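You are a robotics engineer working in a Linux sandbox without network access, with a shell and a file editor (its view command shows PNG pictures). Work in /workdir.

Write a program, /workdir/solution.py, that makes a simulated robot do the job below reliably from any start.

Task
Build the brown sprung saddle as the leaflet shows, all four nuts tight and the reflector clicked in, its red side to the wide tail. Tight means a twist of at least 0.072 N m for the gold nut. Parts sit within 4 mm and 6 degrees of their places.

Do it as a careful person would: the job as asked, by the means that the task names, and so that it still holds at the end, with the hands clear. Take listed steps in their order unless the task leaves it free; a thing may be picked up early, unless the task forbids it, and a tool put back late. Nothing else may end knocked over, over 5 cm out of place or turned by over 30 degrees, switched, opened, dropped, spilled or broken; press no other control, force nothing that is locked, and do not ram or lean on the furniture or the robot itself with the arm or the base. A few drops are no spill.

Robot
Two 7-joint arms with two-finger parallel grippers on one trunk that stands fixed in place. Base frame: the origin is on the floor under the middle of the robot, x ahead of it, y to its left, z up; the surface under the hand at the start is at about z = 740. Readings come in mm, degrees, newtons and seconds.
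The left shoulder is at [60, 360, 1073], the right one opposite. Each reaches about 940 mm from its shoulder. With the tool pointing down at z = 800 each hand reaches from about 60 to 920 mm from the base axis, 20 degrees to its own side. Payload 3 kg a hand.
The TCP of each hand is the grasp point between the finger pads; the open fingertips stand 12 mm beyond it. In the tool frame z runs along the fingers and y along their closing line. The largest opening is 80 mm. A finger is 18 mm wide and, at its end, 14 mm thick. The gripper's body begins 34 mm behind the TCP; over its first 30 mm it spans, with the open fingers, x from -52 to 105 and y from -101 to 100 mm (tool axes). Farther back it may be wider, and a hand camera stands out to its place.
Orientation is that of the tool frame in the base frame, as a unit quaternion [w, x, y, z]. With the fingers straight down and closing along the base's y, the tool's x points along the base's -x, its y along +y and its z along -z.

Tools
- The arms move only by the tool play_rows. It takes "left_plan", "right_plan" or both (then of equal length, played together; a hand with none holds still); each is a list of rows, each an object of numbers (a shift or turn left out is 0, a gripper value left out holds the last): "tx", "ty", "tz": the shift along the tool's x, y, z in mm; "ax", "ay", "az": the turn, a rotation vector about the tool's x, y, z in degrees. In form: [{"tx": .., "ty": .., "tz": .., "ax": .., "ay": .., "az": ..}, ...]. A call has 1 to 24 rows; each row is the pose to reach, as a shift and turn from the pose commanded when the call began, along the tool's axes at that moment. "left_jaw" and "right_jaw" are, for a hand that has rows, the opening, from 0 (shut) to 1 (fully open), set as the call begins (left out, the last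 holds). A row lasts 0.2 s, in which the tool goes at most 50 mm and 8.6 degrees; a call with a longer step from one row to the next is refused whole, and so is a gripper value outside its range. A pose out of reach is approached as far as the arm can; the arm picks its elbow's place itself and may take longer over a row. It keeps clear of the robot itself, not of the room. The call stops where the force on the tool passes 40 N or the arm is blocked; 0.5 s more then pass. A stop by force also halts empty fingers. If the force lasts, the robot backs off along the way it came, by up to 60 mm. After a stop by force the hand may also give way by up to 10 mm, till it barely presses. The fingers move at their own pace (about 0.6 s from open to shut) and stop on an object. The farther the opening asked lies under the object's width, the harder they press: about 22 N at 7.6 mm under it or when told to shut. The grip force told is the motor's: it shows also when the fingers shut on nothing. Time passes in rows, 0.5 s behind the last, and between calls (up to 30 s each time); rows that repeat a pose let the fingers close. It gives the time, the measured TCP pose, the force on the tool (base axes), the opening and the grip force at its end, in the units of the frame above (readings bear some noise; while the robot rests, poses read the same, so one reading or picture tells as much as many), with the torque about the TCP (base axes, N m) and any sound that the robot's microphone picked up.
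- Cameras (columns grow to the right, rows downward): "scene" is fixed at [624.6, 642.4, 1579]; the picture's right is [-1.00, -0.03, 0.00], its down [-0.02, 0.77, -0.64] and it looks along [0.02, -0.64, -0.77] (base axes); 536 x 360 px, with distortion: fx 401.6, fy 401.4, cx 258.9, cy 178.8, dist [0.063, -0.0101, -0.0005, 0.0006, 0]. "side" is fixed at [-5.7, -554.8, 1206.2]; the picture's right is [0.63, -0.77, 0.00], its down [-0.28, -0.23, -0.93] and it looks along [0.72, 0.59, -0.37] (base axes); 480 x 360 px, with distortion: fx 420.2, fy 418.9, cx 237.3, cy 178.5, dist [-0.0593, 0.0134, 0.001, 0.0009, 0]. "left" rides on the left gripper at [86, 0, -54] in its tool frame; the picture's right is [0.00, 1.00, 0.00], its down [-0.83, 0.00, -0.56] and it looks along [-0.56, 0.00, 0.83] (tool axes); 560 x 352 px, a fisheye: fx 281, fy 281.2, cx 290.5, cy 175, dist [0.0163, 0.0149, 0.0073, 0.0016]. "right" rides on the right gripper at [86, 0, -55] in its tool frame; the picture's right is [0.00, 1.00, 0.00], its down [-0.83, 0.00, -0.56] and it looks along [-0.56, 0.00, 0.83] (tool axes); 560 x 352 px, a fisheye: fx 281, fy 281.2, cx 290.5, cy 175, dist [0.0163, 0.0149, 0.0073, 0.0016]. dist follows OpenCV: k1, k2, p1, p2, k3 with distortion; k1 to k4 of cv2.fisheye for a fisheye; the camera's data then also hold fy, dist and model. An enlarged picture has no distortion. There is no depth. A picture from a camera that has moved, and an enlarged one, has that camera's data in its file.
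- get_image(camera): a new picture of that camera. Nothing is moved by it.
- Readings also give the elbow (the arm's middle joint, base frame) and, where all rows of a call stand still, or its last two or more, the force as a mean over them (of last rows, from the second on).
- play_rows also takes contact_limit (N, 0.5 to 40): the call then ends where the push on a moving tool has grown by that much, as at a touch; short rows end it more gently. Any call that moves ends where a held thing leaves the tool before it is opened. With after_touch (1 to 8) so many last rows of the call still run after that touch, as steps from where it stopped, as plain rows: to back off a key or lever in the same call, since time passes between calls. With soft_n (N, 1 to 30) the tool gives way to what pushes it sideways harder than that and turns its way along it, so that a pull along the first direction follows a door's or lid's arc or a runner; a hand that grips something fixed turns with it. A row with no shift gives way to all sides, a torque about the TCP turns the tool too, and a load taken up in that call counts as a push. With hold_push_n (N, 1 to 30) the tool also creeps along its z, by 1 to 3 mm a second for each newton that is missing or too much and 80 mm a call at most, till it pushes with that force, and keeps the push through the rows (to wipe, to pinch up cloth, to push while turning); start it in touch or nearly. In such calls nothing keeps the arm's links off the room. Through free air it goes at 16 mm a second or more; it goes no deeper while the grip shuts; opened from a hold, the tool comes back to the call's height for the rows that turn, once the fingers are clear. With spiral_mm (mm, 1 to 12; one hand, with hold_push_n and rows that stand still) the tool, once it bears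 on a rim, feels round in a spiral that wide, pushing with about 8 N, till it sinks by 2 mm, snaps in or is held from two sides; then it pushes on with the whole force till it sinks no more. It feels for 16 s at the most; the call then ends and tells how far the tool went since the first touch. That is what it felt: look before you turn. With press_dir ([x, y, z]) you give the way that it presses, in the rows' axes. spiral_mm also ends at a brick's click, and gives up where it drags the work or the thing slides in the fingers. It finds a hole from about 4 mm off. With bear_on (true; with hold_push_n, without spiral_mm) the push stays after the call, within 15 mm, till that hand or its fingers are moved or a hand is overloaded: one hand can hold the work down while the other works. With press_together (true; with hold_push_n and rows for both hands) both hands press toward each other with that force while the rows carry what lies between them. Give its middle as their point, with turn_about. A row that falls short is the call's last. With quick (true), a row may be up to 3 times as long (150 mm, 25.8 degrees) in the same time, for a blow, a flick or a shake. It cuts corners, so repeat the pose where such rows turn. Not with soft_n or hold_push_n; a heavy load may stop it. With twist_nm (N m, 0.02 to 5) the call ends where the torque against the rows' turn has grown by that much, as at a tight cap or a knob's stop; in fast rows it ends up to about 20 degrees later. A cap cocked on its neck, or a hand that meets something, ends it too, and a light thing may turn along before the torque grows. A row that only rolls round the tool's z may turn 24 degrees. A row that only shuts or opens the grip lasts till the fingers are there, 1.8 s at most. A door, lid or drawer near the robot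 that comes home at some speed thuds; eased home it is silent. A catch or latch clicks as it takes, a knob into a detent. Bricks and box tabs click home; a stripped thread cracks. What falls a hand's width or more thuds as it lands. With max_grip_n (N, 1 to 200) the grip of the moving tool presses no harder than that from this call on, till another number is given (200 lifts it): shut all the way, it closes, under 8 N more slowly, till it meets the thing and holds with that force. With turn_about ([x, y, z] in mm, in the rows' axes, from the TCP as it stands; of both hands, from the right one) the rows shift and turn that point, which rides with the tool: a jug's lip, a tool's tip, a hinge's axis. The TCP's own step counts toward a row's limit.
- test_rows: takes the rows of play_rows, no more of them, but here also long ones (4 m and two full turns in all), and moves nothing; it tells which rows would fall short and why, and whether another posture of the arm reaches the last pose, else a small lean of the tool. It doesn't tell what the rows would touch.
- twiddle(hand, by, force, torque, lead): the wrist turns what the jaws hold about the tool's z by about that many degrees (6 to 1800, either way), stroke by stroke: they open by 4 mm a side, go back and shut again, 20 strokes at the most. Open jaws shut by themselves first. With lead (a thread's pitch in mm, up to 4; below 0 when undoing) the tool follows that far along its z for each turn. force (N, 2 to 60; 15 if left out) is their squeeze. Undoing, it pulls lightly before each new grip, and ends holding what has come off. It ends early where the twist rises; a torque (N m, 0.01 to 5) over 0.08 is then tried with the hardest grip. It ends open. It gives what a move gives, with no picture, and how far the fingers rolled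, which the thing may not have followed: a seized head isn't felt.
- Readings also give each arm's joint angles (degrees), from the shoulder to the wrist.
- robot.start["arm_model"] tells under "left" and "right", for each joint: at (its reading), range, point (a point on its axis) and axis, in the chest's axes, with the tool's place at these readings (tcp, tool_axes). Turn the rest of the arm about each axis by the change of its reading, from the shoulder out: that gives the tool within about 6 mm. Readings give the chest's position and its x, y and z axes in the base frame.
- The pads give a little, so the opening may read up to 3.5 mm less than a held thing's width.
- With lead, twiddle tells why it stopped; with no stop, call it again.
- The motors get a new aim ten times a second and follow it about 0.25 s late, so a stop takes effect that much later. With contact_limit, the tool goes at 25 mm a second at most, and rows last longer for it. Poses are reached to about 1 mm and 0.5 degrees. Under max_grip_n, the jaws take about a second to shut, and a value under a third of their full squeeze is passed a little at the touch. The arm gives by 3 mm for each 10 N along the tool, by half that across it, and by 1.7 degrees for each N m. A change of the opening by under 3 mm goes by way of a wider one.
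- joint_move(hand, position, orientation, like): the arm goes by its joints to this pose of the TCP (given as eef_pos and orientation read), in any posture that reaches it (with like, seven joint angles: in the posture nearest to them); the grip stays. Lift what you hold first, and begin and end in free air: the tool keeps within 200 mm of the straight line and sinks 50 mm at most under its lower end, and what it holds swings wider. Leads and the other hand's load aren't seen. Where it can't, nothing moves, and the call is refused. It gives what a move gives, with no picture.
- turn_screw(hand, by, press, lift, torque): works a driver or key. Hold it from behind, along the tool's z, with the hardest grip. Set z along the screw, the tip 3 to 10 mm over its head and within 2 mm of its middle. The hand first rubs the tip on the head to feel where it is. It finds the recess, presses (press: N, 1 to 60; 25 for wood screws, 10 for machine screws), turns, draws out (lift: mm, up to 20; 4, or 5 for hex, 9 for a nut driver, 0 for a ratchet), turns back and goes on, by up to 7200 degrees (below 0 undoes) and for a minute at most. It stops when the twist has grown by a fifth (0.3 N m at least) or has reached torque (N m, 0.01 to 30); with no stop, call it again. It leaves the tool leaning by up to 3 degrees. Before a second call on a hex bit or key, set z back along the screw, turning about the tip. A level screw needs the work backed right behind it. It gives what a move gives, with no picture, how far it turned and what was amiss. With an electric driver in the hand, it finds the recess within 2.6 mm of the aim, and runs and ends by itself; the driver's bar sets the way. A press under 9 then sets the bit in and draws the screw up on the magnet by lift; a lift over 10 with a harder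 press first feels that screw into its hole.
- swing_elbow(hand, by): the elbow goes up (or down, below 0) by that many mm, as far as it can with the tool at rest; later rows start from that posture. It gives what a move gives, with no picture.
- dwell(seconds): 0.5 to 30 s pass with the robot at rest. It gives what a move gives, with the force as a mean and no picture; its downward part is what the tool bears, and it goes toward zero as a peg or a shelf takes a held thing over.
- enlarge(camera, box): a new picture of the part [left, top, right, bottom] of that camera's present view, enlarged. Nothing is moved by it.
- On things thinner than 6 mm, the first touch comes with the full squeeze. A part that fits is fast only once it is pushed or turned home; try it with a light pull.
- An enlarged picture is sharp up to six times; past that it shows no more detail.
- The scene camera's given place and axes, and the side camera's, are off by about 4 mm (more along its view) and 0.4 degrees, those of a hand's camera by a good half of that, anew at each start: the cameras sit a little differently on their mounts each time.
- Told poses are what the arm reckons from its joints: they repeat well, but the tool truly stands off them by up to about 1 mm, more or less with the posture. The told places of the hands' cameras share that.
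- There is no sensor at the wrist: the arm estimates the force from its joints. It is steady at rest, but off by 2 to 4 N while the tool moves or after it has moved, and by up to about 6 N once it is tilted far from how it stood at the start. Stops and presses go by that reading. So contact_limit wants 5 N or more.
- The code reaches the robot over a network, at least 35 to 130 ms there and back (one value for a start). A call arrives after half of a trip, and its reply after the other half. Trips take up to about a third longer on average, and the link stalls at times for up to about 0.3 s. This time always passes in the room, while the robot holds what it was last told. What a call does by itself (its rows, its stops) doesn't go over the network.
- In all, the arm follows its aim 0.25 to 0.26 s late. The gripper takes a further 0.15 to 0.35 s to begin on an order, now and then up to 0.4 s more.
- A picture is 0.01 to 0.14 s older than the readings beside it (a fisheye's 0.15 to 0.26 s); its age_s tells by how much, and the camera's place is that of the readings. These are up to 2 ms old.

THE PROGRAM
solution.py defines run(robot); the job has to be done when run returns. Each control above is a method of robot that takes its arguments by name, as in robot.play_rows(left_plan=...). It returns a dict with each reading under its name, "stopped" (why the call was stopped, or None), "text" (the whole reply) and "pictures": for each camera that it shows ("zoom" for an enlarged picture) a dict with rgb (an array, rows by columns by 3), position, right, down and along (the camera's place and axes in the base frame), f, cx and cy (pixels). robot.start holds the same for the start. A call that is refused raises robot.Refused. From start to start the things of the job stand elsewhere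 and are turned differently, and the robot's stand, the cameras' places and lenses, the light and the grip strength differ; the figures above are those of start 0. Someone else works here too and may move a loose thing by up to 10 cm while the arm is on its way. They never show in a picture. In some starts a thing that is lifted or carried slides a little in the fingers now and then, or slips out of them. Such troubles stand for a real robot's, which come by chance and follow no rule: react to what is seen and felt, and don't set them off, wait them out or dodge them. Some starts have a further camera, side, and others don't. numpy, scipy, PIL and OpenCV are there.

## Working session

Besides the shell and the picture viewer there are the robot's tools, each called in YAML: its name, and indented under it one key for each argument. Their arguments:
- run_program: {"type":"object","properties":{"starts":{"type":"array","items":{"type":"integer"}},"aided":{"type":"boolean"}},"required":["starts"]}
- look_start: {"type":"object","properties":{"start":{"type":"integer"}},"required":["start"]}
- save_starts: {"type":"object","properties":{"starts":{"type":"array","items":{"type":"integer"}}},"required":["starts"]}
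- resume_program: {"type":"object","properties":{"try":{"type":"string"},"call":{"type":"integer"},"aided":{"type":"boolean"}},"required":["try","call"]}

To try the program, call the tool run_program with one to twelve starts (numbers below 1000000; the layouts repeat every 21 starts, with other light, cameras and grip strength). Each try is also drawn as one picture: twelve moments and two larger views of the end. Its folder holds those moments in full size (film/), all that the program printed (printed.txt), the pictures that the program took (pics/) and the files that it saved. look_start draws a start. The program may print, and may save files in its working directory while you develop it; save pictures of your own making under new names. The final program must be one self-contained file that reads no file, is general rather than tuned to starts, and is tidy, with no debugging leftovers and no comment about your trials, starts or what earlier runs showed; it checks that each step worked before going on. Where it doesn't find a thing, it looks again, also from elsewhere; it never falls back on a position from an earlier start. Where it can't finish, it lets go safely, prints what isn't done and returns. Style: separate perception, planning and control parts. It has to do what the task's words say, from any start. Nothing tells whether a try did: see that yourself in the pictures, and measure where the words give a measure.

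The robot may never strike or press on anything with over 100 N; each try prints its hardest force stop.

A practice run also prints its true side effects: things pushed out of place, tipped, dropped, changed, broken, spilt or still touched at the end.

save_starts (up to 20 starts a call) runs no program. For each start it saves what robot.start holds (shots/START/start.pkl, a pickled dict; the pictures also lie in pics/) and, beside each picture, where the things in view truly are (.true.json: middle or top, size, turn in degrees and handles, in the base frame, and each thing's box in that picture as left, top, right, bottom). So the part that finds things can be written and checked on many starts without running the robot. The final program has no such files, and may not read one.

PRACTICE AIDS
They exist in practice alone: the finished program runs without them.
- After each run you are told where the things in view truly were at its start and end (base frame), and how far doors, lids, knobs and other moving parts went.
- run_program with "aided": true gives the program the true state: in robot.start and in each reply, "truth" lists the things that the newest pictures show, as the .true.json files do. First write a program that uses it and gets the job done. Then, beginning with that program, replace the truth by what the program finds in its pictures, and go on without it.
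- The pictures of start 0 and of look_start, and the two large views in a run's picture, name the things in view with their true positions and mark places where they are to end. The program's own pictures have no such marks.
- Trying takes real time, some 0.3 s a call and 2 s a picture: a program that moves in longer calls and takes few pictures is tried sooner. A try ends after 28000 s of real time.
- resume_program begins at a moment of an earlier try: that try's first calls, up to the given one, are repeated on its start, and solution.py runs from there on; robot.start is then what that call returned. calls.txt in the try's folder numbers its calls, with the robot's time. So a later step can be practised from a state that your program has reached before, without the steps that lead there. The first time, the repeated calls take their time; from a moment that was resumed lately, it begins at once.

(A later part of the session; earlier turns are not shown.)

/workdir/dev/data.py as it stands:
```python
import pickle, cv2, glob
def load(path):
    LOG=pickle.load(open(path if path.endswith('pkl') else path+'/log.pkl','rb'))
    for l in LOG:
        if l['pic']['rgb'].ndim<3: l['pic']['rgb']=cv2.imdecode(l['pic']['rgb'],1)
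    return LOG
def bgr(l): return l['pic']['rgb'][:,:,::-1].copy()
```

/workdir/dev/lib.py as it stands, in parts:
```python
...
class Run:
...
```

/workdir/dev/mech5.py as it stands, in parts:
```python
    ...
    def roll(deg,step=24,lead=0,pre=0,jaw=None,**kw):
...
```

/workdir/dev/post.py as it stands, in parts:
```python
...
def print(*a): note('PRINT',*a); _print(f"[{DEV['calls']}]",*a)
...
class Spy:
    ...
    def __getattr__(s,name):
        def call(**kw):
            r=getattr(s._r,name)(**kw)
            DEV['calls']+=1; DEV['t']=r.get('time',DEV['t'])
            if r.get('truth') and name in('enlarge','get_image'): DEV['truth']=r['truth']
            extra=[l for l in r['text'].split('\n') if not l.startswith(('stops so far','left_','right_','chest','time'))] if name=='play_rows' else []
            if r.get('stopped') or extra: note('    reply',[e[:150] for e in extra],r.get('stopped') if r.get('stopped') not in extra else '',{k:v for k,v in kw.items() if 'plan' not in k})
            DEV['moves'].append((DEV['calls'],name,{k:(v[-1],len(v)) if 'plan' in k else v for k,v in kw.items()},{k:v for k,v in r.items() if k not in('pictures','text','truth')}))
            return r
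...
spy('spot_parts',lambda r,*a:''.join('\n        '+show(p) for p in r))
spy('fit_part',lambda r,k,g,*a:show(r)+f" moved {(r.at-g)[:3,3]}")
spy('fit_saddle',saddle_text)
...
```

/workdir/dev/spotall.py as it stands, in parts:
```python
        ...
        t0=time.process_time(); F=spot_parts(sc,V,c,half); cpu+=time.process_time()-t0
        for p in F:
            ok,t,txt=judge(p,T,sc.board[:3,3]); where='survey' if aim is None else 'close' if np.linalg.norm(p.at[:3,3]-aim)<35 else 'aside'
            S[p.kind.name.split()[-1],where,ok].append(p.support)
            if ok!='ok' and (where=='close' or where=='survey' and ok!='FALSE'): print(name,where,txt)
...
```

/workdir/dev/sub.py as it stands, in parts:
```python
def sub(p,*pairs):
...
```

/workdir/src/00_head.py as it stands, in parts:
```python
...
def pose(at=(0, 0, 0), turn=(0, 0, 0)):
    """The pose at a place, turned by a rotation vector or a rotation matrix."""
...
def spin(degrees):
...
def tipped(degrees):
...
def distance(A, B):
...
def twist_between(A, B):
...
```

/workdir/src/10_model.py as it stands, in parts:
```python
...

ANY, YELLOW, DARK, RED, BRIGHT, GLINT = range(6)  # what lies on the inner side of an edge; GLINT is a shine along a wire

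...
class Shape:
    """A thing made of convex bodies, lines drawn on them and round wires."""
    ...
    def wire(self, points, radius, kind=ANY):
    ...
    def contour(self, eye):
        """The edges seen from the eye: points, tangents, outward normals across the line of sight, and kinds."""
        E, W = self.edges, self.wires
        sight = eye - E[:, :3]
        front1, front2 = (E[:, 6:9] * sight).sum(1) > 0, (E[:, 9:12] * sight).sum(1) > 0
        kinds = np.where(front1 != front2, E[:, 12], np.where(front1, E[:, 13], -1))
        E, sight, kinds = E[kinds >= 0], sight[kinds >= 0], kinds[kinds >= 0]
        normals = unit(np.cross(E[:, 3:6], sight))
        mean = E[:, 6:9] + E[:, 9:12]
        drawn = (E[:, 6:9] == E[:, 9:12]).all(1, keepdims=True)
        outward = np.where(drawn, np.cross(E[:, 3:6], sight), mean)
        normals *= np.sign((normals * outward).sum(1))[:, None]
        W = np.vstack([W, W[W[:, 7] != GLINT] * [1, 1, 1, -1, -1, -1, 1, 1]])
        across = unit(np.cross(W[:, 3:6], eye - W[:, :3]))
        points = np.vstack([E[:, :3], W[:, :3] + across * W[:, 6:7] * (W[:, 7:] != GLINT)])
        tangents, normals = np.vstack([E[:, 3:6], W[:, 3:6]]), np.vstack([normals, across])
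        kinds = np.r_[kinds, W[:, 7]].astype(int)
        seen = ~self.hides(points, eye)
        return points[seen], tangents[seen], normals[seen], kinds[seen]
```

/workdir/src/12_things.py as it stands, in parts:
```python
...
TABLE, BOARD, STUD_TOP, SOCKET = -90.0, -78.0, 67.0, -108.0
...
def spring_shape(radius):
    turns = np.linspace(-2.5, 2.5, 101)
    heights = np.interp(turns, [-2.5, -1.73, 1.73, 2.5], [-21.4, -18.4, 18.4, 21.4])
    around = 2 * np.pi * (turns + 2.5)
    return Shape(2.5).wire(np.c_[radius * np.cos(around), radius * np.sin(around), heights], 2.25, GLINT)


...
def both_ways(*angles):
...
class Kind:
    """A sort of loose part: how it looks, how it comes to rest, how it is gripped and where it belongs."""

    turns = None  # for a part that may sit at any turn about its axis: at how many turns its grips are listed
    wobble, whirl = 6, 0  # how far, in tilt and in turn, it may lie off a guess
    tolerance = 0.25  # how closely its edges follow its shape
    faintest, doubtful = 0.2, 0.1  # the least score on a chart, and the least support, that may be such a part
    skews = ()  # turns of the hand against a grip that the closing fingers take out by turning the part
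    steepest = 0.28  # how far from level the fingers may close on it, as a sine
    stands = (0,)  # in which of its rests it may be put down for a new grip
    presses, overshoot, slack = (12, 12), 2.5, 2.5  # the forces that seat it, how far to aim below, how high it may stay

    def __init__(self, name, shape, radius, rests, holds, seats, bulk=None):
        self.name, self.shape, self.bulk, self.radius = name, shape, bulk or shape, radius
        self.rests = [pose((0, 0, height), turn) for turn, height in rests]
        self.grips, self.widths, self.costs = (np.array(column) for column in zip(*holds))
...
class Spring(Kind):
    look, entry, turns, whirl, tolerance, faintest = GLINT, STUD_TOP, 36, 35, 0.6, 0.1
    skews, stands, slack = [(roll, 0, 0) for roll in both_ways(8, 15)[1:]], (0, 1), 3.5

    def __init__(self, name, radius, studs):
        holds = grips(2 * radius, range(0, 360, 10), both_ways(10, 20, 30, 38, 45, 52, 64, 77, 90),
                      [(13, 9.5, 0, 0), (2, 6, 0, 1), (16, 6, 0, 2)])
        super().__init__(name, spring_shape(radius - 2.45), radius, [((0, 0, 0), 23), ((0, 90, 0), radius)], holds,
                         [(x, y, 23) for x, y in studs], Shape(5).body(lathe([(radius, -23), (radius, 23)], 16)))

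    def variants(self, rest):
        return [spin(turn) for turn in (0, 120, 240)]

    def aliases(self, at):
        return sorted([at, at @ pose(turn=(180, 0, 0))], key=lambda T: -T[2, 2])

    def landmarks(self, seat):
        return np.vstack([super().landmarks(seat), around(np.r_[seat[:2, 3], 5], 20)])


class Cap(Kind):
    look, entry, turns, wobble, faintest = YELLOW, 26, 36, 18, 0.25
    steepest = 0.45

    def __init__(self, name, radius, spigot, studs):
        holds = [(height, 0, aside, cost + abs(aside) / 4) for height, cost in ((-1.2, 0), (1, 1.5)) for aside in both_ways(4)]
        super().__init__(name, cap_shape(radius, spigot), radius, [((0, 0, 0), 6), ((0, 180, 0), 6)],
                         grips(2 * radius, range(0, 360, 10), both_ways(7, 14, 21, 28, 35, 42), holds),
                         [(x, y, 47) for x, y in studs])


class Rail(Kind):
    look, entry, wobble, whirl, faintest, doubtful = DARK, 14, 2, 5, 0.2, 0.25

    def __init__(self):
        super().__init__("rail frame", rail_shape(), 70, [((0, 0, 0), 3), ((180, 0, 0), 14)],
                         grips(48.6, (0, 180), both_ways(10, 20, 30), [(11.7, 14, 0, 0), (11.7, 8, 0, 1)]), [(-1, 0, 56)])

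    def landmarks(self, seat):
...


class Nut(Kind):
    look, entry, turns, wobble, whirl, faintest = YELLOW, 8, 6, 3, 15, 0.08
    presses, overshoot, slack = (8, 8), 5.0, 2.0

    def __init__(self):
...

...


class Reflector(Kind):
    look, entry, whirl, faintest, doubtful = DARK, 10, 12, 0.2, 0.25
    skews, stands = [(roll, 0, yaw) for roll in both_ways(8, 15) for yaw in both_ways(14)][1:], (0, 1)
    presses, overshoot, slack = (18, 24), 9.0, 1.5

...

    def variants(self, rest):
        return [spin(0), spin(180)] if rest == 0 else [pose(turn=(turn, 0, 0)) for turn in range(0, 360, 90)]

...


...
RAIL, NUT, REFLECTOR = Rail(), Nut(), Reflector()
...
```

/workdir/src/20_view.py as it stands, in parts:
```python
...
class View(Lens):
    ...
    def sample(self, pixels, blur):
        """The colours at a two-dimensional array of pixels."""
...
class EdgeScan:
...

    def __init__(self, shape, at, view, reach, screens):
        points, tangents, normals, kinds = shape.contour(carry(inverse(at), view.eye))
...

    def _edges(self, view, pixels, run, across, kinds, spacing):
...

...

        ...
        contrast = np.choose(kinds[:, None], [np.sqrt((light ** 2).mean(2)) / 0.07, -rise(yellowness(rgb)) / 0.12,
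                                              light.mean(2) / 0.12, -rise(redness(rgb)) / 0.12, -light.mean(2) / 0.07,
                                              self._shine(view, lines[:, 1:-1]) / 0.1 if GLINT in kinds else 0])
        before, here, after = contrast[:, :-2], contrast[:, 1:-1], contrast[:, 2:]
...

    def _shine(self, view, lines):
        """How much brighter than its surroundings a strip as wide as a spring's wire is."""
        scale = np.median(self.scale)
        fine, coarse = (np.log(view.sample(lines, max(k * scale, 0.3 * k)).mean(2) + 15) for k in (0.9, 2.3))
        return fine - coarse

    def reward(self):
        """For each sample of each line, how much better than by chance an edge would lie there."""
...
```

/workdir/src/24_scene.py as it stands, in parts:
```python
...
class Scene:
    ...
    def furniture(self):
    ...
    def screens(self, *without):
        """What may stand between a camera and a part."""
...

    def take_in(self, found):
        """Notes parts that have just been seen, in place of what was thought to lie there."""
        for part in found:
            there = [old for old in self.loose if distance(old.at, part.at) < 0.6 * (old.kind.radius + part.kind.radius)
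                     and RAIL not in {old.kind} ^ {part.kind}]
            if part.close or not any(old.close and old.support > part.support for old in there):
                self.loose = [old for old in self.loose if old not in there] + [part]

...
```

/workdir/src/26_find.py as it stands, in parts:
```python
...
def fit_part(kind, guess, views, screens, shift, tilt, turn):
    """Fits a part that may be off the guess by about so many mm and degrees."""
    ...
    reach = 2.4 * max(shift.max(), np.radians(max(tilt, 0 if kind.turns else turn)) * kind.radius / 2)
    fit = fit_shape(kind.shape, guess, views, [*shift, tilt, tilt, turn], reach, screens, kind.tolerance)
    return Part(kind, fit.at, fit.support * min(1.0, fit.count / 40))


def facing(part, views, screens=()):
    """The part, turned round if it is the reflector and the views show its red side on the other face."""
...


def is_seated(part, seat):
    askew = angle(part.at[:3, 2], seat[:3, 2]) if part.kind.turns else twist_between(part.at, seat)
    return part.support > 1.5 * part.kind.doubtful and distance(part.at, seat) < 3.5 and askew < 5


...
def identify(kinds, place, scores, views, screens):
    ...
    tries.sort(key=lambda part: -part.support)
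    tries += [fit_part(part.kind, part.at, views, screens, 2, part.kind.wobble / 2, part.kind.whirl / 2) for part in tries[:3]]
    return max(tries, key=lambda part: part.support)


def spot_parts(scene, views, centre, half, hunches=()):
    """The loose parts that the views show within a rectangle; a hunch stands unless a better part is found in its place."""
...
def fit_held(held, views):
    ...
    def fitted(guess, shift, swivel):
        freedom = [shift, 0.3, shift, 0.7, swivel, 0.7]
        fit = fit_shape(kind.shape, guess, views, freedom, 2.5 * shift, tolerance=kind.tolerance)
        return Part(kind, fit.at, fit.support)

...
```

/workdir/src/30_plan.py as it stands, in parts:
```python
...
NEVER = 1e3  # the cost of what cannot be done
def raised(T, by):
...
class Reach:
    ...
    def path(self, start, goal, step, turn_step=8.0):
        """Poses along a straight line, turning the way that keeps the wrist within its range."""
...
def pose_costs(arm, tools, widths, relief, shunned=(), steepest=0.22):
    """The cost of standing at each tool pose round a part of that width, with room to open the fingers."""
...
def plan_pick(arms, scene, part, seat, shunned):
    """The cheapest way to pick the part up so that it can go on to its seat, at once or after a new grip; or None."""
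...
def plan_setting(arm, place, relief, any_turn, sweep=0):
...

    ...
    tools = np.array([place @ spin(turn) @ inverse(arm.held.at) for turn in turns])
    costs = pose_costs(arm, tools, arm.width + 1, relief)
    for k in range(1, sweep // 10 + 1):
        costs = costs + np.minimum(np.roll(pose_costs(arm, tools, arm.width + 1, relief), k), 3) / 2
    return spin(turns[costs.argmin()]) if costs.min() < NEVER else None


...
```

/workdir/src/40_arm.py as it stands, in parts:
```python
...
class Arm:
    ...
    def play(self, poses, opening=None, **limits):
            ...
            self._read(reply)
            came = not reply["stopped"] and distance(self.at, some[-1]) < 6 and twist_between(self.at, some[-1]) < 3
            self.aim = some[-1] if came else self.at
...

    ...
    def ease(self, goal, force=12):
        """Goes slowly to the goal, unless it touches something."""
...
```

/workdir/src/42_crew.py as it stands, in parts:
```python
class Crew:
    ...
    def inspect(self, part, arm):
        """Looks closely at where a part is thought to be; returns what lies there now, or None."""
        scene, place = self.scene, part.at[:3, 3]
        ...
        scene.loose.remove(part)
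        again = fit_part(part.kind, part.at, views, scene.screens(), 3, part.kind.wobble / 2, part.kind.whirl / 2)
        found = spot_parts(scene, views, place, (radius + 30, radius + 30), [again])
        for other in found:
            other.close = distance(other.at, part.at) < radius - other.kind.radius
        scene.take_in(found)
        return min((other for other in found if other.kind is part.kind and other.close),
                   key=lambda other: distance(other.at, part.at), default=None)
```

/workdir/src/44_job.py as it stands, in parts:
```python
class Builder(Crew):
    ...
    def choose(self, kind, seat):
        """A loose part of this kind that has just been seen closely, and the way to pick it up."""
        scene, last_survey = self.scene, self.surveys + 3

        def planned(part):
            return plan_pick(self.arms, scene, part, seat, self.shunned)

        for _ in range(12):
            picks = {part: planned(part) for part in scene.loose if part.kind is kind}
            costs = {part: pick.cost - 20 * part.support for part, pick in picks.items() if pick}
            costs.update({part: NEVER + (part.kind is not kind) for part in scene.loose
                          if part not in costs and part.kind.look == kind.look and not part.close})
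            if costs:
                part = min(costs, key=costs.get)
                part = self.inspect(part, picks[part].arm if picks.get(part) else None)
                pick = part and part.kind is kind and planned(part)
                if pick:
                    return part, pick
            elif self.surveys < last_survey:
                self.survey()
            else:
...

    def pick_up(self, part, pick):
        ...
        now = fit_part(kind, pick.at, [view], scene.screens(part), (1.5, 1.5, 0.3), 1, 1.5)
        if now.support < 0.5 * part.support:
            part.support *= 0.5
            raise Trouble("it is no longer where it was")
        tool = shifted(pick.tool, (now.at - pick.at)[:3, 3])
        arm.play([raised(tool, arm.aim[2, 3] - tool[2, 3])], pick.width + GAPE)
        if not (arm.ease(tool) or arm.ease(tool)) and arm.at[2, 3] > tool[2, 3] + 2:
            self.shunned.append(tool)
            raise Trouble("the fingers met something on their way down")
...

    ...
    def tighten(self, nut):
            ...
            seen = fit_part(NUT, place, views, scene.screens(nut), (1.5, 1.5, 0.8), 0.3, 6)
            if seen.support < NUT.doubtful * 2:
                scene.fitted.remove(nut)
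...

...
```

```bash
cd /workdir; cat dev/sub.py; python3 - <<'E'
import sys; sys.path.insert(0,'dev')
from sub import sub
sub('src/10_model.py',
('ANY, YELLOW, DARK, RED, BRIGHT, GLINT = range(6)  # what lies on the inner side of an edge; GLINT is a shine along a wire',
 'ANY, YELLOW, DARK, RED, BRIGHT, SHINY = range(6)  # how a thing looks, and so what lies on the inner side of its edges'),
("W = np.vstack([W, W[W[:, 7] != GLINT] * [1, 1, 1, -1, -1, -1, 1, 1]])","W = np.vstack([W, W * [1, 1, 1, -1, -1, -1, 1, 1]])"),
("across * W[:, 6:7] * (W[:, 7:] != GLINT)]","across * W[:, 6:7]]"))
sub('src/12_things.py',
("heights], 2.25, GLINT)","heights], 2.25)"),
("    look, entry, turns, whirl, tolerance, faintest = GLINT, STUD_TOP, 36, 35, 0.6, 0.1\n","    look, entry, turns, whirl, faintest, doubtful = SHINY, STUD_TOP, 36, 15, 0.1, 0.35\n    echoes = [pose((0, 0, rise), (0, 0, turn)) for rise in both_ways(4.5) for turn in both_ways(45)]\n"),
("    tolerance = 0.25  # how closely its edges follow its shape\n","    echoes = [pose()]  # small moves after which many of its edges lie on edges again\n"),
("for turn in (0, 120, 240)]","for turn in range(0, 360, 90)]"))
sub('src/20_view.py',
("""-light.mean(2) / 0.07,
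                                              self._shine(view, lines[:, 1:-1]) / 0.1 if GLINT in kinds else 0])""","-light.mean(2) / 0.07])"),
('''    def _shine(self, view, lines):
        """How much brighter than its surroundings a strip as wide as a spring's wire is."""
        scale = np.median(self.scale)
        fine, coarse = (np.log(view.sample(lines, max(k * scale, 0.3 * k)).mean(2) + 15) for k in (0.9, 2.3))
        return fine - coarse

''',''))
sub('src/26_find.py',
("reach, screens, kind.tolerance)","reach, screens)"),
("2.5 * shift, tolerance=kind.tolerance)","2.5 * shift)"),
("""    tries += [fit_part(part.kind, part.at, views, screens, 2, part.kind.wobble / 2, part.kind.whirl / 2) for part in tries[:3]]
    return max(tries, key=lambda part: part.support)
""","""    return max((polished(part, views, screens) for part in tries[:3]), key=lambda part: part.support)
"""),
('''def facing(part''','''def polished(part, views, screens):
    """The best fit near a part's pose."""
    kind = part.kind
    fits = [fit_part(kind, part.at @ echo, views, screens, 2, kind.wobble / 2, kind.whirl / 2) for echo in kind.echoes]
    return max(fits, key=lambda fit: fit.support)


def facing(part'''))
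E
sed -i 's/GLINT/SHINY/g' src/*.py dev/lib.py; grep -n "tolerance" src/12_things.py src/26_find.py
export OMP_NUM_THREADS=1 OPENBLAS_NUM_THREADS=1; (timeout 570 python3 dev/spotall.py spring > /tmp/e0.txt &  timeout 570 python3 dev/spotall.py cap > /tmp/e1.txt; wait); cut -c1-150 /tmp/e0.txt /tmp/e1.txt
```

```text
def sub(p,*pairs):
    p='/workdir/src/'+p; s=open(p).read()
    for a,b in pairs:
        assert s.count(a)==1,(p,a,s.count(a))
        s=s.replace(a,b)
    open(p,'w').write(s)
src/12_things.py:153:    tolerance = 0.25  # how closely its edges follow its shape
src/12_things.py:180:    look, entry, turns, whirl, tolerance, faintest = SHINY, STUD_TOP, 36, 35, 0.6, 0.1
src/26_find.py:93:    fit = fit_shape(kind.shape, guess, views, [*shift, tilt, tilt, turn], reach, screens, kind.tolerance)
src/26_find.py:173:            fits.append(fit_shape(RIM, guess, views, [10, 10, 4, 0.3, 0.3, 8], 30, tolerance=2))
src/26_find.py:189:    fit = fit_shape(pads_shape(WIDEST), pose(MOUNT[:3, 3]), views, [2.5, 2.5, 2.5, 0.2, 0.2, 0.2], 8, tolerance=0.12)
src/26_find.py:205:        fit = fit_shape(kind.shape, guess, views, freedom, 2.5 * shift, tolerance=kind.tolerance)
007_start1 survey POSE  wide spring sup 0.25 sc 0.52 at [-131.  210.  -64.] err [ 7.5 -0.1 -9.3] tilt 8/0 
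007_start1 survey KIND  slim spring sup 0.19 sc 0.21 at [-149.  211.  -52.] err [-9.8  1.   2.7] tilt 1/0 
007_start15 survey KIND  slim spring sup 0.19 sc 0.61 at [-136.  171.  -62.] err [10.2 -2.3 -6.8] tilt 84/0 
007_start15 survey POSE  slim spring sup 0.24 sc 0.50 at [ 180. -102.  -60.] err [ 2.7 -0.4  7.1] tilt 1/0 
007_start2 survey POSE  wide spring sup 0.27 sc 0.46 at [-130.  345.  -50.] err [-2.8 -0.6  4.7] tilt 1/0 
015_start5#5 survey POSE  wide spring sup 0.18 sc 0.42 at [-19. 357. -52.] err [-0.3  0.   3.5] tilt 1/0 
015_start5#60 close KIND  slim spring sup 0.18 sc 0.16 at [-63. -56.  21.] err [-3.1 -1.2 -1.6] tilt 2/0 
015_start5#63 survey POSE  slim spring sup 0.35 sc 0.39 at [ -52. -148.  -52.] err [-1.3  2.3  2.6] tilt 0/0 
015_start5#65 survey KIND  wide spring sup 0.14 sc 0.42 at [ -44. -344.  -52.] err [ 3.8 -1.8  2.9] tilt 1/0 
015_start5#65 survey KIND  slim spring sup 0.18 sc 0.16 at [-60. -58.  20.] err [ 0.2 -2.6 -2.6] tilt 2/0 
('spring', 'aside', 'FALSE') 3 [0.13 0.13 0.14 0.21 0.28]
('spring', 'aside', 'KIND') 3 [0.25 0.26 0.27 0.36 0.45]
('spring', 'aside', 'POSE') 2 [0.32 0.36 0.41 0.46 0.5 ]
('spring', 'close', 'KIND') 1 [0.18 0.18 0.18 0.18 0.18]
('spring', 'close', 'ok') 20 [0.18 0.28 0.32 0.38 0.5 ]
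('spring', 'survey', 'FALSE') 13 [0.1  0.11 0.12 0.12 0.23]
('spring', 'survey', 'KIND') 4 [0.14 0.17 0.19 0.19 0.19]
('spring', 'survey', 'POSE') 5 [0.18 0.24 0.25 0.27 0.35]
('spring', 'survey', 'ok') 19 [0.22 0.25 0.3  0.32 0.47]
cpu 104.44966293300001
007_start1 survey POSE  small cap   sup 0.60 sc 0.84 at [-164. -291.  -90.] err [  2.8   0.8 -13.3] tilt 13/49 
007_start1small spring cap#6 close POSE  small cap   sup 0.62 sc 0.85 at [-165. -290.  -79.] err [ 2.   2.4 -1.8] tilt 47/49 
007_start15 survey POSE  small cap   sup 0.74 sc 0.98 at [-126. -217.  -60.] err [-1.6 -0.6 12.4] tilt 11/0 
007_start15 survey POSE  small cap   sup 0.67 sc 0.88 at [ 128. -190.  -68.] err [4.5 0.2 0. ] tilt 28/35 
007_start15 survey POSE  large cap   sup 0.69 sc 0.59 at [-171.  336.  -74.] err [ 0.1 -1.5  3.7] tilt 30/33 
007_start15small spring cap#6 close POSE  small cap   sup 0.48 sc 0.76 at [ 127. -186.  -66.] err [3.2 4.5 1.8] tilt 146/35 
007_start2 survey POSE  small cap   sup 0.69 sc 0.83 at [-175. -211.  -67.] err [-3.3 -2.1 13.6] tilt 14/20 
015_start5#64 survey POSE  small cap   sup 0.70 sc 0.89 at [-182.   44.  -81.] err [ 0.8 -1.1  3.5] tilt 15/0 
015_start5#65 survey POSE  small cap   sup 0.61 sc 0.97 at [  78. -306.  -73.] err [ 0.8 -1.5 -0.9] tilt 18/0 
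('cap', 'aside', 'KIND') 1 [0.21 0.21 0.21 0.21 0.21]
('cap', 'aside', 'POSE') 1 [0.8 0.8 0.8 0.8 0.8]
('cap', 'aside', 'ok') 4 [0.66 0.66 0.72 0.77 0.78]
('cap', 'close', 'POSE') 2 [0.48 0.52 0.55 0.58 0.62]
('cap', 'close', 'ok') 10 [0.49 0.59 0.66 0.69 0.74]
('cap', 'survey', 'FALSE') 23 [0.22 0.29 0.36 0.38 0.48]
('cap', 'survey', 'POSE') 7 [0.6  0.64 0.69 0.69 0.74]
('cap', 'survey', 'ok') 25 [0.57 0.61 0.63 0.66 0.71]
cpu 55.68798136400001Traceback (most recent call last):
  File "<stdin>", line 3, in <module>
  File "/workdir/dev/sub.py", line 2, in sub
    p='/workdir/src/'+p; s=open(p).read()
                           ~~~~^^^
FileNotFoundError: [Errno 2] No such file or directory: '/workdir/src/src/10_model.py'
```

```bash
cd /workdir; sed -i "s#p='/workdir/src/'+p;#p='/workdir/src/'+p.split('/')[-1];#" dev/sub.py; python3 - <<'E'
import sys; sys.path.insert(0,'dev')
from sub import sub
sub('src/10_model.py',
('ANY, YELLOW, DARK, RED, BRIGHT, SHINY = range(6)  # what lies on the inner side of an edge; SHINY is a shine along a wire',
 'ANY, YELLOW, DARK, RED, BRIGHT, SHINY = range(6)  # how a thing looks, and so what lies on the inner side of its edges'),
("W = np.vstack([W, W[W[:, 7] != SHINY] * [1, 1, 1, -1, -1, -1, 1, 1]])","W = np.vstack([W, W * [1, 1, 1, -1, -1, -1, 1, 1]])"),
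("across * W[:, 6:7] * (W[:, 7:] != SHINY)]","across * W[:, 6:7]]"))
sub('src/12_things.py',
("heights], 2.25, SHINY)","heights], 2.25)"),
("    look, entry, turns, whirl, tolerance, faintest = SHINY, STUD_TOP, 36, 35, 0.6, 0.1\n","    look, entry, turns, whirl, faintest, doubtful = SHINY, STUD_TOP, 36, 15, 0.1, 0.35\n    echoes = [pose((0, 0, rise), (0, 0, turn)) for rise in both_ways(4.5) for turn in both_ways(45)]\n"),
("    tolerance = 0.25  # how closely its edges follow its shape\n","    echoes = [pose()]  # small moves after which many of its edges lie on edges again\n"),
("for turn in (0, 120, 240)]","for turn in range(0, 360, 90)]"))
sub('src/20_view.py',
("""-light.mean(2) / 0.07,
                                              self._shine(view, lines[:, 1:-1]) / 0.1 if SHINY in kinds else 0])""","-light.mean(2) / 0.07])"),
('''    def _shine(self, view, lines):
        """How much brighter than its surroundings a strip as wide as a spring's wire is."""
        scale = np.median(self.scale)
        fine, coarse = (np.log(view.sample(lines, max(k * scale, 0.3 * k)).mean(2) + 15) for k in (0.9, 2.3))
        return fine - coarse

''',''))
sub('src/26_find.py',
("reach, screens, kind.tolerance)","reach, screens)"),
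("2.5 * shift, tolerance=kind.tolerance)","2.5 * shift)"),
("""    tries += [fit_part(part.kind, part.at, views, screens, 2, part.kind.wobble / 2, part.kind.whirl / 2) for part in tries[:3]]
    return max(tries, key=lambda part: part.support)
""","""    return max((polished(part, views, screens) for part in tries[:3]), key=lambda part: part.support)
"""),
('''def facing(part''','''def polished(part, views, screens):
    """The best fit near a part's pose."""
    kind = part.kind
    fits = [fit_part(kind, part.at @ echo, views, screens, 2, kind.wobble / 2, kind.whirl / 2) for echo in kind.echoes]
    return max(fits, key=lambda fit: fit.support)


def facing(part'''))
E
export OMP_NUM_THREADS=1 OPENBLAS_NUM_THREADS=1; (timeout 570 python3 dev/spotall.py spring > /tmp/e0.txt &  (timeout 280 python3 dev/spotall.py nut;timeout 280 python3 dev/spotall.py reflector) > /tmp/e1.txt; wait); cut -c1-150 /tmp/e0.txt /tmp/e1.txt
```

```text
007_start1 survey POSE  slim spring sup 0.65 sc 0.59 at [  12. -344.  -56.] err [ 0.2  1.5 -0.7] tilt 8/0 
007_start1 survey POSE  slim spring sup 0.65 sc 0.57 at [ -62. -313.  -59.] err [ 1.   0.4 -4.2] tilt 5/0 
007_start1 survey POSE  wide spring sup 0.66 sc 0.46 at [-110.  341.  -61.] err [ 2.2  1.2 -5.9] tilt 1/0 
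007_start1 survey KIND  slim spring sup 0.35 sc 0.13 at [ 199. -290.  -83.] err [-3.8  3.8  1.7] tilt 6/90 
007_start15 survey POSE  wide spring sup 0.43 sc 0.61 at [-141.  171.  -65.] err [  4.7  -2.  -10. ] tilt 82/0 
007_start15 survey POSE  slim spring sup 0.58 sc 0.50 at [ 177. -103.  -62.] err [-0.2 -1.5  5.3] tilt 2/0 
007_start15 survey POSE  slim spring sup 0.56 sc 0.41 at [ 209. -283.  -73.] err [ 4.5 -1.9  0.2] tilt 88/90 
007_start2 survey POSE  wide spring sup 0.71 sc 0.46 at [-125.  349.  -61.] err [ 1.8  2.8 -6.1] tilt 12/0 
007_start2 survey POSE  wide spring sup 0.60 sc 0.42 at [-47. 297. -62.] err [-0.1  1.1 -7. ] tilt 2/0 
015_start5#60 close FALSE wide spring sup 0.38 sc 0.32 at [-51. -49.  10.] 
015_start5#63 survey POSE  slim spring sup 0.57 sc 0.32 at [ -47. -341.  -59.] err [ 0.6  1.7 -3.6] tilt 1/0 
015_start5#64 survey POSE  slim spring sup 0.50 sc 0.36 at [ -46. -338.  -56.] err [ 1.   3.9 -1.4] tilt 8/0 
015_start5#65 survey KIND  wide spring sup 0.46 sc 0.42 at [ -45. -343.  -60.] err [ 2.7 -1.  -4.9] tilt 8/0 
015_start5#65 survey POSE  wide spring sup 0.56 sc 0.16 at [-60. -54.  16.] err [ 0.6  1.3 -6.9] tilt 2/0 
015_start3#5 survey POSE  slim spring sup 0.63 sc 0.50 at [-143. -289.  -60.] err [ 2.7 -1.7 -5.1] tilt 5/0 
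('spring', 'aside', 'KIND') 2 [0.68 0.68 0.68 0.68 0.69]
('spring', 'aside', 'POSE') 3 [0.63 0.64 0.65 0.68 0.7 ]
('spring', 'aside', 'ok') 1 [0.57 0.57 0.57 0.57 0.57]
('spring', 'close', 'FALSE') 1 [0.38 0.38 0.38 0.38 0.38]
('spring', 'close', 'ok') 20 [0.52 0.6  0.64 0.67 0.7 ]
('spring', 'survey', 'FALSE') 6 [0.38 0.42 0.56 0.61 0.67]
('spring', 'survey', 'KIND') 2 [0.35 0.38 0.41 0.43 0.46]
('spring', 'survey', 'POSE') 12 [0.43 0.56 0.59 0.65 0.71]
('spring', 'survey', 'ok') 13 [0.49 0.58 0.61 0.61 0.66]
cpu 424.4409460279999
007_start1 survey YAW   nut         sup 0.27 sc 0.55 at [-170. -298.  -68.] err [-2.8 -6.2  9.3] tilt 5/49 dyaw -14.5
007_start1 survey YAW   nut         sup 0.28 sc 0.53 at [-165. -279.  -76.] err [ 1.7 13.   0.9] tilt 4/49 dyaw -28.7
007_start1 survey POSE  nut         sup 0.52 sc 0.47 at [   8. -189.  -63.] err [-1.7  0.8 -0.8] tilt 176/0 
007_start1 survey POSE  nut         sup 0.52 sc 0.46 at [  60. -244.  -63.] err [-2.1  1.4 -1.4] tilt 177/0 
007_start15 survey KIND  nut         sup 0.28 sc 0.52 at [ 121. -182.  -72.] err [-3.1  7.8 -3.9] tilt 172/35 
007_start15 survey KIND  nut         sup 0.22 sc 0.46 at [-131. -218.  -73.] err [-6.7 -1.9 -1.3] tilt 177/0 
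007_start15 survey KIND  nut         sup 0.23 sc 0.45 at [-111. -221.  -76.] err [13.3 -5.5 -4. ] tilt 178/0 
007_start2 survey YAW   nut         sup 0.31 sc 0.57 at [ 135. -232.  -60.] err [4.3 5.4 6.7] tilt 3/36 dyaw 20.1
007_start2 survey KIND  nut         sup 0.30 sc 0.56 at [ 125. -245.  -69.] err [-6.2 -7.8 -2.2] tilt 168/36 
007_start2 survey YAW   nut         sup 0.17 sc 0.47 at [-167. -220.  -82.] err [  5.4 -10.6  -0.8] tilt 5/20 dyaw 20.7
007_start2 survey KIND  nut         sup 0.19 sc 0.45 at [-166. -202.  -85.] err [ 6.   7.4 -3.6] tilt 178/20 
015_start5#5 survey KIND  nut         sup 0.24 sc 0.44 at [  81. -296.  -81.] err [ 3.1  8.4 -8.5] tilt 10/0 dyaw 1.0
015_start5#5 survey YAW   nut         sup 0.30 sc 0.44 at [  76. -315.  -64.] err [ -1.9 -10.3   7.7] tilt 8/0 dyaw 19.7
015_start5#5 survey YAW   nut         sup 0.24 sc 0.43 at [-171.   46.  -82.] err [11.   0.8  2.2] tilt 2/0 dyaw -20.1
015_start5#5 survey KIND  nut         sup 0.20 sc 0.42 at [-188.   50.  -87.] err [-6.   5.  -2.6] tilt 178/0 
015_start5#64 survey KIND  nut         sup 0.23 sc 0.47 at [-53. 257. -68.] err [-12.5  -2.3  -2.2] tilt 166/0 
015_start5#64 survey YAW   nut         sup 0.25 sc 0.47 at [-176.   35.  -75.] err [ 6.1 -9.3  8.9] tilt 7/0 dyaw 29.5
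015_start5#65 survey YAW   nut         sup 0.26 sc 0.44 at [  76. -315.  -65.] err [ -1.5 -10.6   7.2] tilt 8/0 dyaw 21.7
015_start5#65 survey YAW   nut         sup 0.25 sc 0.43 at [-172.   43.  -76.] err [10.  -2.1  7.7] tilt 1/0 dyaw -22.6
015_start5#65 survey YAW   nut         sup 0.20 sc 0.43 at [-191.   44.  -90.] err [-8.2 -0.7 -6.2] tilt 6/0 dyaw -28.2
015_start5#65 survey KIND  nut         sup 0.31 sc 0.42 at [  85. -297.  -70.] err [7.6 7.7 1.8] tilt 2/0 dyaw -1.3
015_start3#5 survey KIND  nut         sup 0.28 sc 0.52 at [ 123. -195.  -65.] err [ 5.7 -6.6  2.7] tilt 8/30 dyaw -4.4
015_start3#5 survey YAW   nut         sup 0.31 sc 0.50 at [ 111. -177.  -66.] err [-6.  11.4  2.2] tilt 24/30 dyaw -29.6
015_start3#5 survey KIND  nut         sup 0.28 sc 0.45 at [ -36. -177.  -64.] err [ 5.9 -8.5  6.2] tilt 11/15 dyaw -1.2
('nut', 'aside', 'FALSE') 6 [0.16 0.17 0.18 0.19 0.19]
('nut', 'aside', 'KIND') 4 [0.17 0.17 0.17 0.19 0.22]
('nut', 'aside', 'ok') 15 [0.55 0.59 0.66 0.69 0.76]
('nut', 'close', 'ok') 6 [0.49 0.52 0.54 0.58 0.6 ]
('nut', 'survey', 'FALSE') 23 [0.16 0.24 0.26 0.28 0.38]
('nut', 'survey', 'KIND') 11 [0.19 0.23 0.24 0.28 0.31]
('nut', 'survey', 'POSE') 2 [0.52 0.52 0.52 0.52 0.52]
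('nut', 'survey', 'YAW') 11 [0.17 0.24 0.26 0.29 0.31]
cpu 51.32156932399999
007_start1 survey POSE  reflector   sup 0.70 sc 0.91 at [ 206. -291.  -88.] err [ 3.2  2.5 -2.6] tilt 91/90 
007_start1tail reflector#14 close POSE  reflector   sup 0.55 sc 0.95 at [ 203. -293.  -82.] err [-0.3  1.   3.4] tilt 91/90 
007_start2 survey POSE  reflector   sup 0.48 sc 0.75 at [203.  81. -78.] err [ 5.1 -0.4 -8.1] tilt 88/0 
007_start2 survey KIND  reflector   sup 0.28 sc 0.59 at [-37. 294. -65.] err [10.  -2.3 -9.7] tilt 85/0 
015_start5#5 survey YAW   reflector   sup 0.40 sc 0.57 at [-128. -192.  -57.] err [  2.9 -12.2   1.5] tilt 1/0 dyaw 179.6
('reflector', 'aside', 'FALSE') 4 [0.35 0.37 0.4  0.43 0.47]
('reflector', 'aside', 'YAW') 1 [0.39 0.39 0.39 0.39 0.39]
('reflector', 'close', 'POSE') 1 [0.55 0.55 0.55 0.55 0.55]
('reflector', 'close', 'ok') 2 [0.64 0.67 0.69 0.72 0.74]
('reflector', 'survey', 'FALSE') 31 [0.25 0.32 0.36 0.41 0.52]
('reflector', 'survey', 'KIND') 1 [0.28 0.28 0.28 0.28 0.28]
('reflector', 'survey', 'POSE') 2 [0.48 0.54 0.59 0.65 0.7 ]
('reflector', 'survey', 'YAW') 1 [0.4 0.4 0.4 0.4 0.4]
('reflector', 'survey', 'ok') 3 [0.42 0.52 0.62 0.7  0.77]
cpu 84.87180507499998
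```

```bash
cd /workdir; grep -E "^\[(47|48|49|50|51|86|87|88|89|90) " runs/015_start3/dev.txt | cut -c1-420 | sed "s/joints allow a turn about the tool's z of//"; cat > /tmp/c.py <<'E'
import sys; sys.path.insert(0,'dev')
from lib import *
R=Run('015_start3')
for m in R.moves:
    if m[0] in (48,49,87,88) and m[1]=='play_rows': print(m[0],m[2],m[3]['right_eef_pos'],m[3]['right_joint angles'],m[3]['stopped'])
E
python3 /tmp/c.py
```

```text
[47 108s]     reply ["right : [120.0, -260.0]", "stopped in row 17 (right hand): the force on the tool changed by as much as was asked; the commanded pose now lies on the row's line, as far along as "]  {'contact_limit': 12}
[47 108s]    ease False short [0.6 0.4 6.3] F [2.4, -0.3, 0.9] w 40.9
[48 108s]     reply ["right : [120.0, -260.0]"] None {'contact_limit': 12}
[48 108s]    ease False short [0.4 0.6 6.3] F [0.6, -1.1, 9.9] w 40.9
[49 112s]     reply ["right : [100.0, -260.0]"] None {'contact_limit': 20}
[49 112s]    ease False short [-1.7 -0.9 -6.9] F [3.7, -0.4, -1.1] w 40.9
[50 115s]     reply ["right : [100.0, -260.0]"] None {}
[86 186s]     reply ["right : [150.0, -230.0]", "stopped in row 18 (right hand): the force on the tool changed by as much as was asked; the commanded pose now lies on the row's line, as far along as "]  {'contact_limit': 12}
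[86 186s]    ease False short [0.1 0.8 7.4] F [1.9, -0.9, 0.1] w 42.2
[87 187s]     reply ["right : [150.0, -230.0]", "stopped in row 2 (right hand): the force on the tool changed by as much as was asked; the commanded pose now lies on the row's line, as far along as t"]  {'contact_limit': 12}
[87 187s]    ease False short [0.5 0.2 7.4] F [2.1, -0.3, 0.7] w 42.2
[88 190s]     reply ["right : [130.0, -230.0]"] None {'contact_limit': 20}
[88 190s]    ease True short [-1.1 -0.4 -0.6] F [1.2, 1.4, -2.0] w 42.2
[88 190s] PRINT wide spring: it cannot be lined up with its seat
[89 195s]     reply ["right : [120.0, -230.0]"] None {}
[90 196s]     reply ["right : [120.0, -230.0]", "stopped in row 4 (right hand): the force on the tool changed by as much as was asked; the commanded pose now lies on the row's line, as far along as t"]  {'contact_limit': 12}
[90 196s]    ease False short [-1.1 -0.4  8.4] F [3.0, -0.7, 0.5] w 42.2
48 {'right_plan': ({'tx': 0.81, 'ty': -0.301, 'tz': 6.319, 'ax': 0.188, 'ay': -0.103, 'az': 0.044}, 2), 'contact_limit': 12} [628.3, 6.1, 870.7] [22.2, 35.9, 12.0, 98.7, -10.5, 45.0, 29.3] None
49 {'right_plan': ({'tx': -1.748, 'ty': 0.246, 'tz': -66.139, 'ax': 0.0, 'ay': -0.0, 'az': 0.0}, 14), 'contact_limit': 20} [626.6, 5.2, 930.0] [21.8, 30.3, 12.8, 98.3, -9.2, 51.0, 28.5] None
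87 {'right_plan': ({'tx': 0.784, 'ty': -0.45, 'tz': 7.418, 'ax': -0.352, 'ay': 0.064, 'az': 0.375}, 2), 'contact_limit': 12} [625.7, 3.8, 869.8] [19.6, 35.8, 14.7, 99.6, -11.4, 44.6, -1.4] stopped in row 2 (right hand): the force on the tool changed by as much as was asked; the commanded pose now lies on the row's line, as far along as the tool got
88 {'right_plan': ({'tx': -1.659, 'ty': 0.354, 'tz': -65.044, 'ax': 0.0, 'ay': 0.0, 'az': 0.0}, 14), 'contact_limit': 20} [624.6, 3.4, 934.3] [18.6, 29.8, 16.0, 98.9, -9.4, 51.1, -2.6] None
```

```bash
cd /workdir; python3 - <<'E'
import sys; sys.path.insert(0,'dev')
from sub import sub
sub('12_things.py',
("    return Shape(2.5).wire(np.c_[radius * np.cos(around), radius * np.sin(around), heights], 2.25)",
 "    return Shape(4).wire(np.c_[radius * np.cos(angles), radius * np.sin(angles), heights], 2.25)"),
("    turns = np.linspace(-2.5, 2.5, 101)","    turns = np.linspace(-2.5, 2.5, 141)"),
("    around = 2 * np.pi * (turns + 2.5)","    angles = 2 * np.pi * (turns + 2.5)"),
("    faintest, doubtful = 0.2, 0.1  # the least score on a chart, and the least support, that may be such a part\n",
 "    faintest, doubtful, sure = 0.2, 0.25, 0.45  # the least score on a chart and support to count; a close view's good support\n"),
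("faintest, doubtful = SHINY, STUD_TOP, 36, 15, 0.1, 0.35\n","faintest, doubtful = SHINY, STUD_TOP, 36, 15, 0.1, 0.35\n"),
("    steepest = 0.45\n","    steepest = 0.45\n    echoes = [pose((0, 0, 2.3), (0, 0, turn)) @ tipped(flip + tilt) @ pose((0, 0, -2.3)) for flip in (0, 180)\n              for turn, tilt in [(0, 0)] + [(turn, 20) for turn in range(0, 360, 90)]]\n"),
("    look, entry, wobble, whirl, faintest, doubtful = DARK, 14, 2, 5, 0.2, 0.25\n","    look, entry, wobble, whirl = DARK, 14, 2, 5\n"),
("    look, entry, turns, wobble, whirl, faintest = YELLOW, 8, 6, 3, 15, 0.08\n","    look, entry, turns, wobble, whirl, faintest, sure = YELLOW, 8, 6, 3, 15, 0.08, 0.4\n    echoes = [spin(turn) @ tipped(flip) for turn in (0, 20, 40) for flip in (0, 180)]\n"),
("    look, entry, whirl, faintest, doubtful = DARK, 10, 12, 0.2, 0.25\n","    look, entry, whirl, sure = DARK, 10, 12, 0.5\n    echoes = [pose((x, y, z)) for x, y, z in np.vstack([np.zeros(3), 4 * np.eye(3), -4 * np.eye(3)])]\n"))
sub('26_find.py',
("""    return max((polished(part, views, screens) for part in tries[:3]), key=lambda part: part.support)
""","""    return max((refit(part, views, screens) for part in tries[:3]), key=lambda part: part.support)
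"""),
('''def polished(part, views, screens):
    """The best fit near a part's pose."""
    kind = part.kind
    fits = [fit_part(kind, part.at @ echo, views, screens, 2, kind.wobble / 2, kind.whirl / 2) for echo in kind.echoes]
    return max(fits, key=lambda fit: fit.support)
''','''def refit(part, views, screens, move=np.eye(4)):
    return fit_part(part.kind, part.at @ move, views, screens, 2.5, part.kind.wobble / 2, part.kind.whirl / 2)


def polished(part, views, screens):
    """The best fit near a part's pose."""
    for _ in range(2):
        part = max([part] + [refit(part, views, screens, echo) for echo in part.kind.echoes], key=lambda fit: fit.support)
    return facing(part, views, screens)
'''),
("    return part.support > 1.5 * part.kind.doubtful and","    return part.support > part.kind.doubtful and"))
sub('42_crew.py',
("""        again = fit_part(part.kind, part.at, views, scene.screens(), 3, part.kind.wobble / 2, part.kind.whirl / 2)
        found = spot_parts(scene, views, place, (radius + 30, radius + 30), [again])
        for other in found:
            other.close = distance(other.at, part.at) < radius - other.kind.radius
        scene.take_in(found)
        return min((other for other in found if other.kind is part.kind and other.close),
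                   key=lambda other: distance(other.at, part.at), default=None)
""","""        found = spot_parts(scene, views, place, (radius + 30, radius + 30), [refit(part, views, scene.screens())])
        near = [other for other in found if distance(other.at, part.at) < radius - other.kind.radius]
        close = [polished(other, views, scene.screens(*scene.at_place_of(other))) for other in near]
        for other in close:
            other.close = True
        scene.take_in([other for other in found if other not in near] + close)
        return [other for other in close if other in scene.loose]
"""),
("returns what lies there now, or None.","returns the parts that lie there now."))
sub('24_scene.py',
("""            there = [old for old in self.loose if distance(old.at, part.at) < 0.6 * (old.kind.radius + part.kind.radius)
                     and RAIL not in {old.kind} ^ {part.kind}]
""","""            there = self.at_place_of(part)
"""),
("""    def take_in(self, found):""","""    def at_place_of(self, part):
        \"\"\"The loose parts that cannot be where they are thought to be if this one is where it is.\"\"\"
        return [old for old in self.loose if distance(old.at, part.at) < 0.6 * (old.kind.radius + part.kind.radius)
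                and RAIL not in {old.kind} ^ {part.kind}]

    def take_in(self, found):"""))
sub('40_arm.py',
("distance(self.at, some[-1]) < 6 and twist_between(self.at, some[-1]) < 3","distance(self.at, some[-1]) < 12 and twist_between(self.at, some[-1]) < 4"))
sub('30_plan.py',
("""    costs = pose_costs(arm, tools, arm.width + 1, relief)
    for k in range(1, sweep // 10 + 1):
        costs = costs + np.minimum(np.roll(pose_costs(arm, tools, arm.width + 1, relief), k), 3) / 2
""","""    each = np.minimum(pose_costs(arm, tools, arm.width + 1, relief), pose_costs(arm, raised(tools, 3), arm.width - 1, relief) + 8)
    costs = each + sum(np.minimum(np.roll(each, k), 3) / 2 for k in range(1, sweep // 10 + 1))
"""))
sub('44_job.py',
("""        scene, last_survey = self.scene, self.surveys + 3

        def planned(part):
            return plan_pick(self.arms, scene, part, seat, self.shunned)

        for _ in range(12):
            picks = {part: planned(part) for part in scene.loose if part.kind is kind}
            costs = {part: pick.cost - 20 * part.support for part, pick in picks.items() if pick}
            costs.update({part: NEVER + (part.kind is not kind) for part in scene.loose
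                          if part not in costs and part.kind.look == kind.look and not part.close})
            if costs:
                part = min(costs, key=costs.get)
                part = self.inspect(part, picks[part].arm if picks.get(part) else None)
                pick = part and part.kind is kind and planned(part)
                if pick:
                    return part, pick
            elif self.surveys < last_survey:
""","""        scene, first_survey = self.scene, self.surveys
        for _ in range(12):
            least = kind.sure if self.surveys == first_survey else kind.doubtful
            picks = {part: plan_pick(self.arms, scene, part, seat, self.shunned) for part in scene.loose
                     if part.kind is kind and (part.support > least or not part.close)}
            costs = {part: pick.cost - 20 * part.support for part, pick in picks.items() if pick}
            costs.update({part: NEVER + (part.kind is not kind) - part.support for part in scene.loose
                          if part not in costs and part.kind.look == kind.look and not part.close})
            if costs:
                likeliest = min(costs, key=costs.get)
                for part in self.inspect(likeliest, picks[likeliest].arm if picks.get(likeliest) else None):
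                    pick = part.kind is kind and part.support > least and plan_pick(self.arms, scene, part, seat, self.shunned)
                    if pick:
                        return part, pick
            elif self.surveys < first_survey + 3:
"""),
("""        if now.support < 0.5 * part.support:
            part.support *= 0.5
""","""        if now.support < min(0.7 * part.support, 1.4 * kind.doubtful):
            part.support, part.close = 0.0, False
"""),
("""        if not (arm.ease(tool) or arm.ease(tool)) and arm.at[2, 3] > tool[2, 3] + 2:
""","""        if not arm.ease(tool):
            arm.ease(tool)
        if arm.at[2, 3] > tool[2, 3] + 2:
"""),
("seen.support < NUT.doubtful * 2","seen.support < 0.8 * NUT.doubtful"))
E
cat >> dev/spotall.py <<'E'
E
python3 - <<'E'
s=open('/workdir/dev/spotall.py').read()
s=s.replace("        for p in F:\n","        for p in F:\n            if aim is not None and np.linalg.norm(p.at[:3,3]-aim)<35: p=polished(p,V,sc.furniture()[1:])\n")
open('/workdir/dev/spotall.py','w').write(s)
E
sed -i "s/spy('fit_part',/spy('polished',lambda r,p,*a:show(r)+f\" moved {(r.at-p.at)[:3,3]}\")\nspy('fit_part',/" dev/post.py
sed -i "s/if not l.startswith(('stops so far','left_','right_','chest','time'))\]/if not l.startswith(('stops so far','left_','right_','chest','time')) and 'joints allow a turn' not in l]/" dev/post.py
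python3 dev/build.py dev stop=4
export OMP_NUM_THREADS=1 OPENBLAS_NUM_THREADS=1; (timeout 570 python3 dev/spotall.py spring > /tmp/e0.txt &  (for k in cap nut reflector; do timeout 280 python3 dev/spotall.py $k; done) > /tmp/e1.txt; wait); cut -c1-150 /tmp/e0.txt /tmp/e1.txt | grep -v " survey "
```

```text
1947 lines
015_start5#60 close POSE  wide spring sup 0.49 sc 0.00 at [-57. -54.  16.] err [ 3.4  1.7 -6.5] tilt 12/0 
('spring', 'aside', 'KIND') 1 [0.66 0.66 0.66 0.66 0.66]
('spring', 'aside', 'POSE') 3 [0.61 0.62 0.62 0.64 0.65]
('spring', 'aside', 'ok') 2 [0.54 0.58 0.62 0.66 0.7 ]
('spring', 'close', 'POSE') 1 [0.49 0.49 0.49 0.49 0.49]
('spring', 'close', 'ok') 20 [0.56 0.61 0.64 0.67 0.7 ]
('spring', 'survey', 'FALSE') 4 [0.36 0.42 0.51 0.6  0.64]
('spring', 'survey', 'KIND') 1 [0.47 0.47 0.47 0.47 0.47]
('spring', 'survey', 'POSE') 12 [0.42 0.55 0.61 0.64 0.72]
('spring', 'survey', 'ok') 14 [0.47 0.57 0.6  0.62 0.65]
cpu 167.837246359
007_start1small spring cap#6 close POSE  small cap   sup 0.63 sc 0.00 at [-165. -290.  -79.] err [ 2.1  2.4 -1.8] tilt 47/49 
007_start15small spring cap#6 close POSE  small cap   sup 0.63 sc 0.00 at [ 127. -188.  -69.] err [ 3.2  2.3 -1.4] tilt 34/35 
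('cap', 'aside', 'POSE') 1 [0.8 0.8 0.8 0.8 0.8]
('cap', 'aside', 'ok') 4 [0.66 0.66 0.72 0.78 0.78]
('cap', 'close', 'POSE') 2 [0.63 0.63 0.63 0.63 0.63]
('cap', 'close', 'ok') 10 [0.49 0.59 0.66 0.69 0.74]
('cap', 'survey', 'FALSE') 21 [0.27 0.3  0.36 0.39 0.59]
('cap', 'survey', 'POSE') 6 [0.66 0.68 0.69 0.69 0.74]
('cap', 'survey', 'ok') 25 [0.57 0.61 0.62 0.65 0.71]
cpu 51.28768026000002
('nut', 'aside', 'ok') 15 [0.55 0.59 0.66 0.71 0.76]
('nut', 'close', 'ok') 6 [0.49 0.52 0.54 0.58 0.6 ]
('nut', 'survey', 'FALSE') 14 [0.25 0.26 0.29 0.3  0.38]
('nut', 'survey', 'KIND') 6 [0.26 0.28 0.29 0.3  0.3 ]
('nut', 'survey', 'POSE') 2 [0.51 0.52 0.52 0.52 0.52]
('nut', 'survey', 'YAW') 7 [0.25 0.27 0.28 0.31 0.31]
cpu 47.236680852999996
007_start1tail reflector#14 close POSE  reflector   sup 0.55 sc 0.00 at [ 203. -293.  -82.] err [-0.3  1.   3.5] tilt 91/90 
('reflector', 'aside', 'FALSE') 4 [0.35 0.37 0.4  0.43 0.47]
('reflector', 'aside', 'YAW') 1 [0.38 0.38 0.38 0.38 0.38]
('reflector', 'close', 'POSE') 1 [0.55 0.55 0.55 0.55 0.55]
('reflector', 'close', 'ok') 2 [0.65 0.67 0.69 0.72 0.74]
('reflector', 'survey', 'FALSE') 31 [0.26 0.32 0.37 0.41 0.52]
('reflector', 'survey', 'KIND') 1 [0.28 0.28 0.28 0.28 0.28]
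('reflector', 'survey', 'POSE') 2 [0.48 0.54 0.59 0.65 0.7 ]
('reflector', 'survey', 'YAW') 2 [0.41 0.41 0.41 0.42 0.42]
('reflector', 'survey', 'ok') 2 [0.62 0.66 0.7  0.74 0.77]
cpu 72.451000123
```

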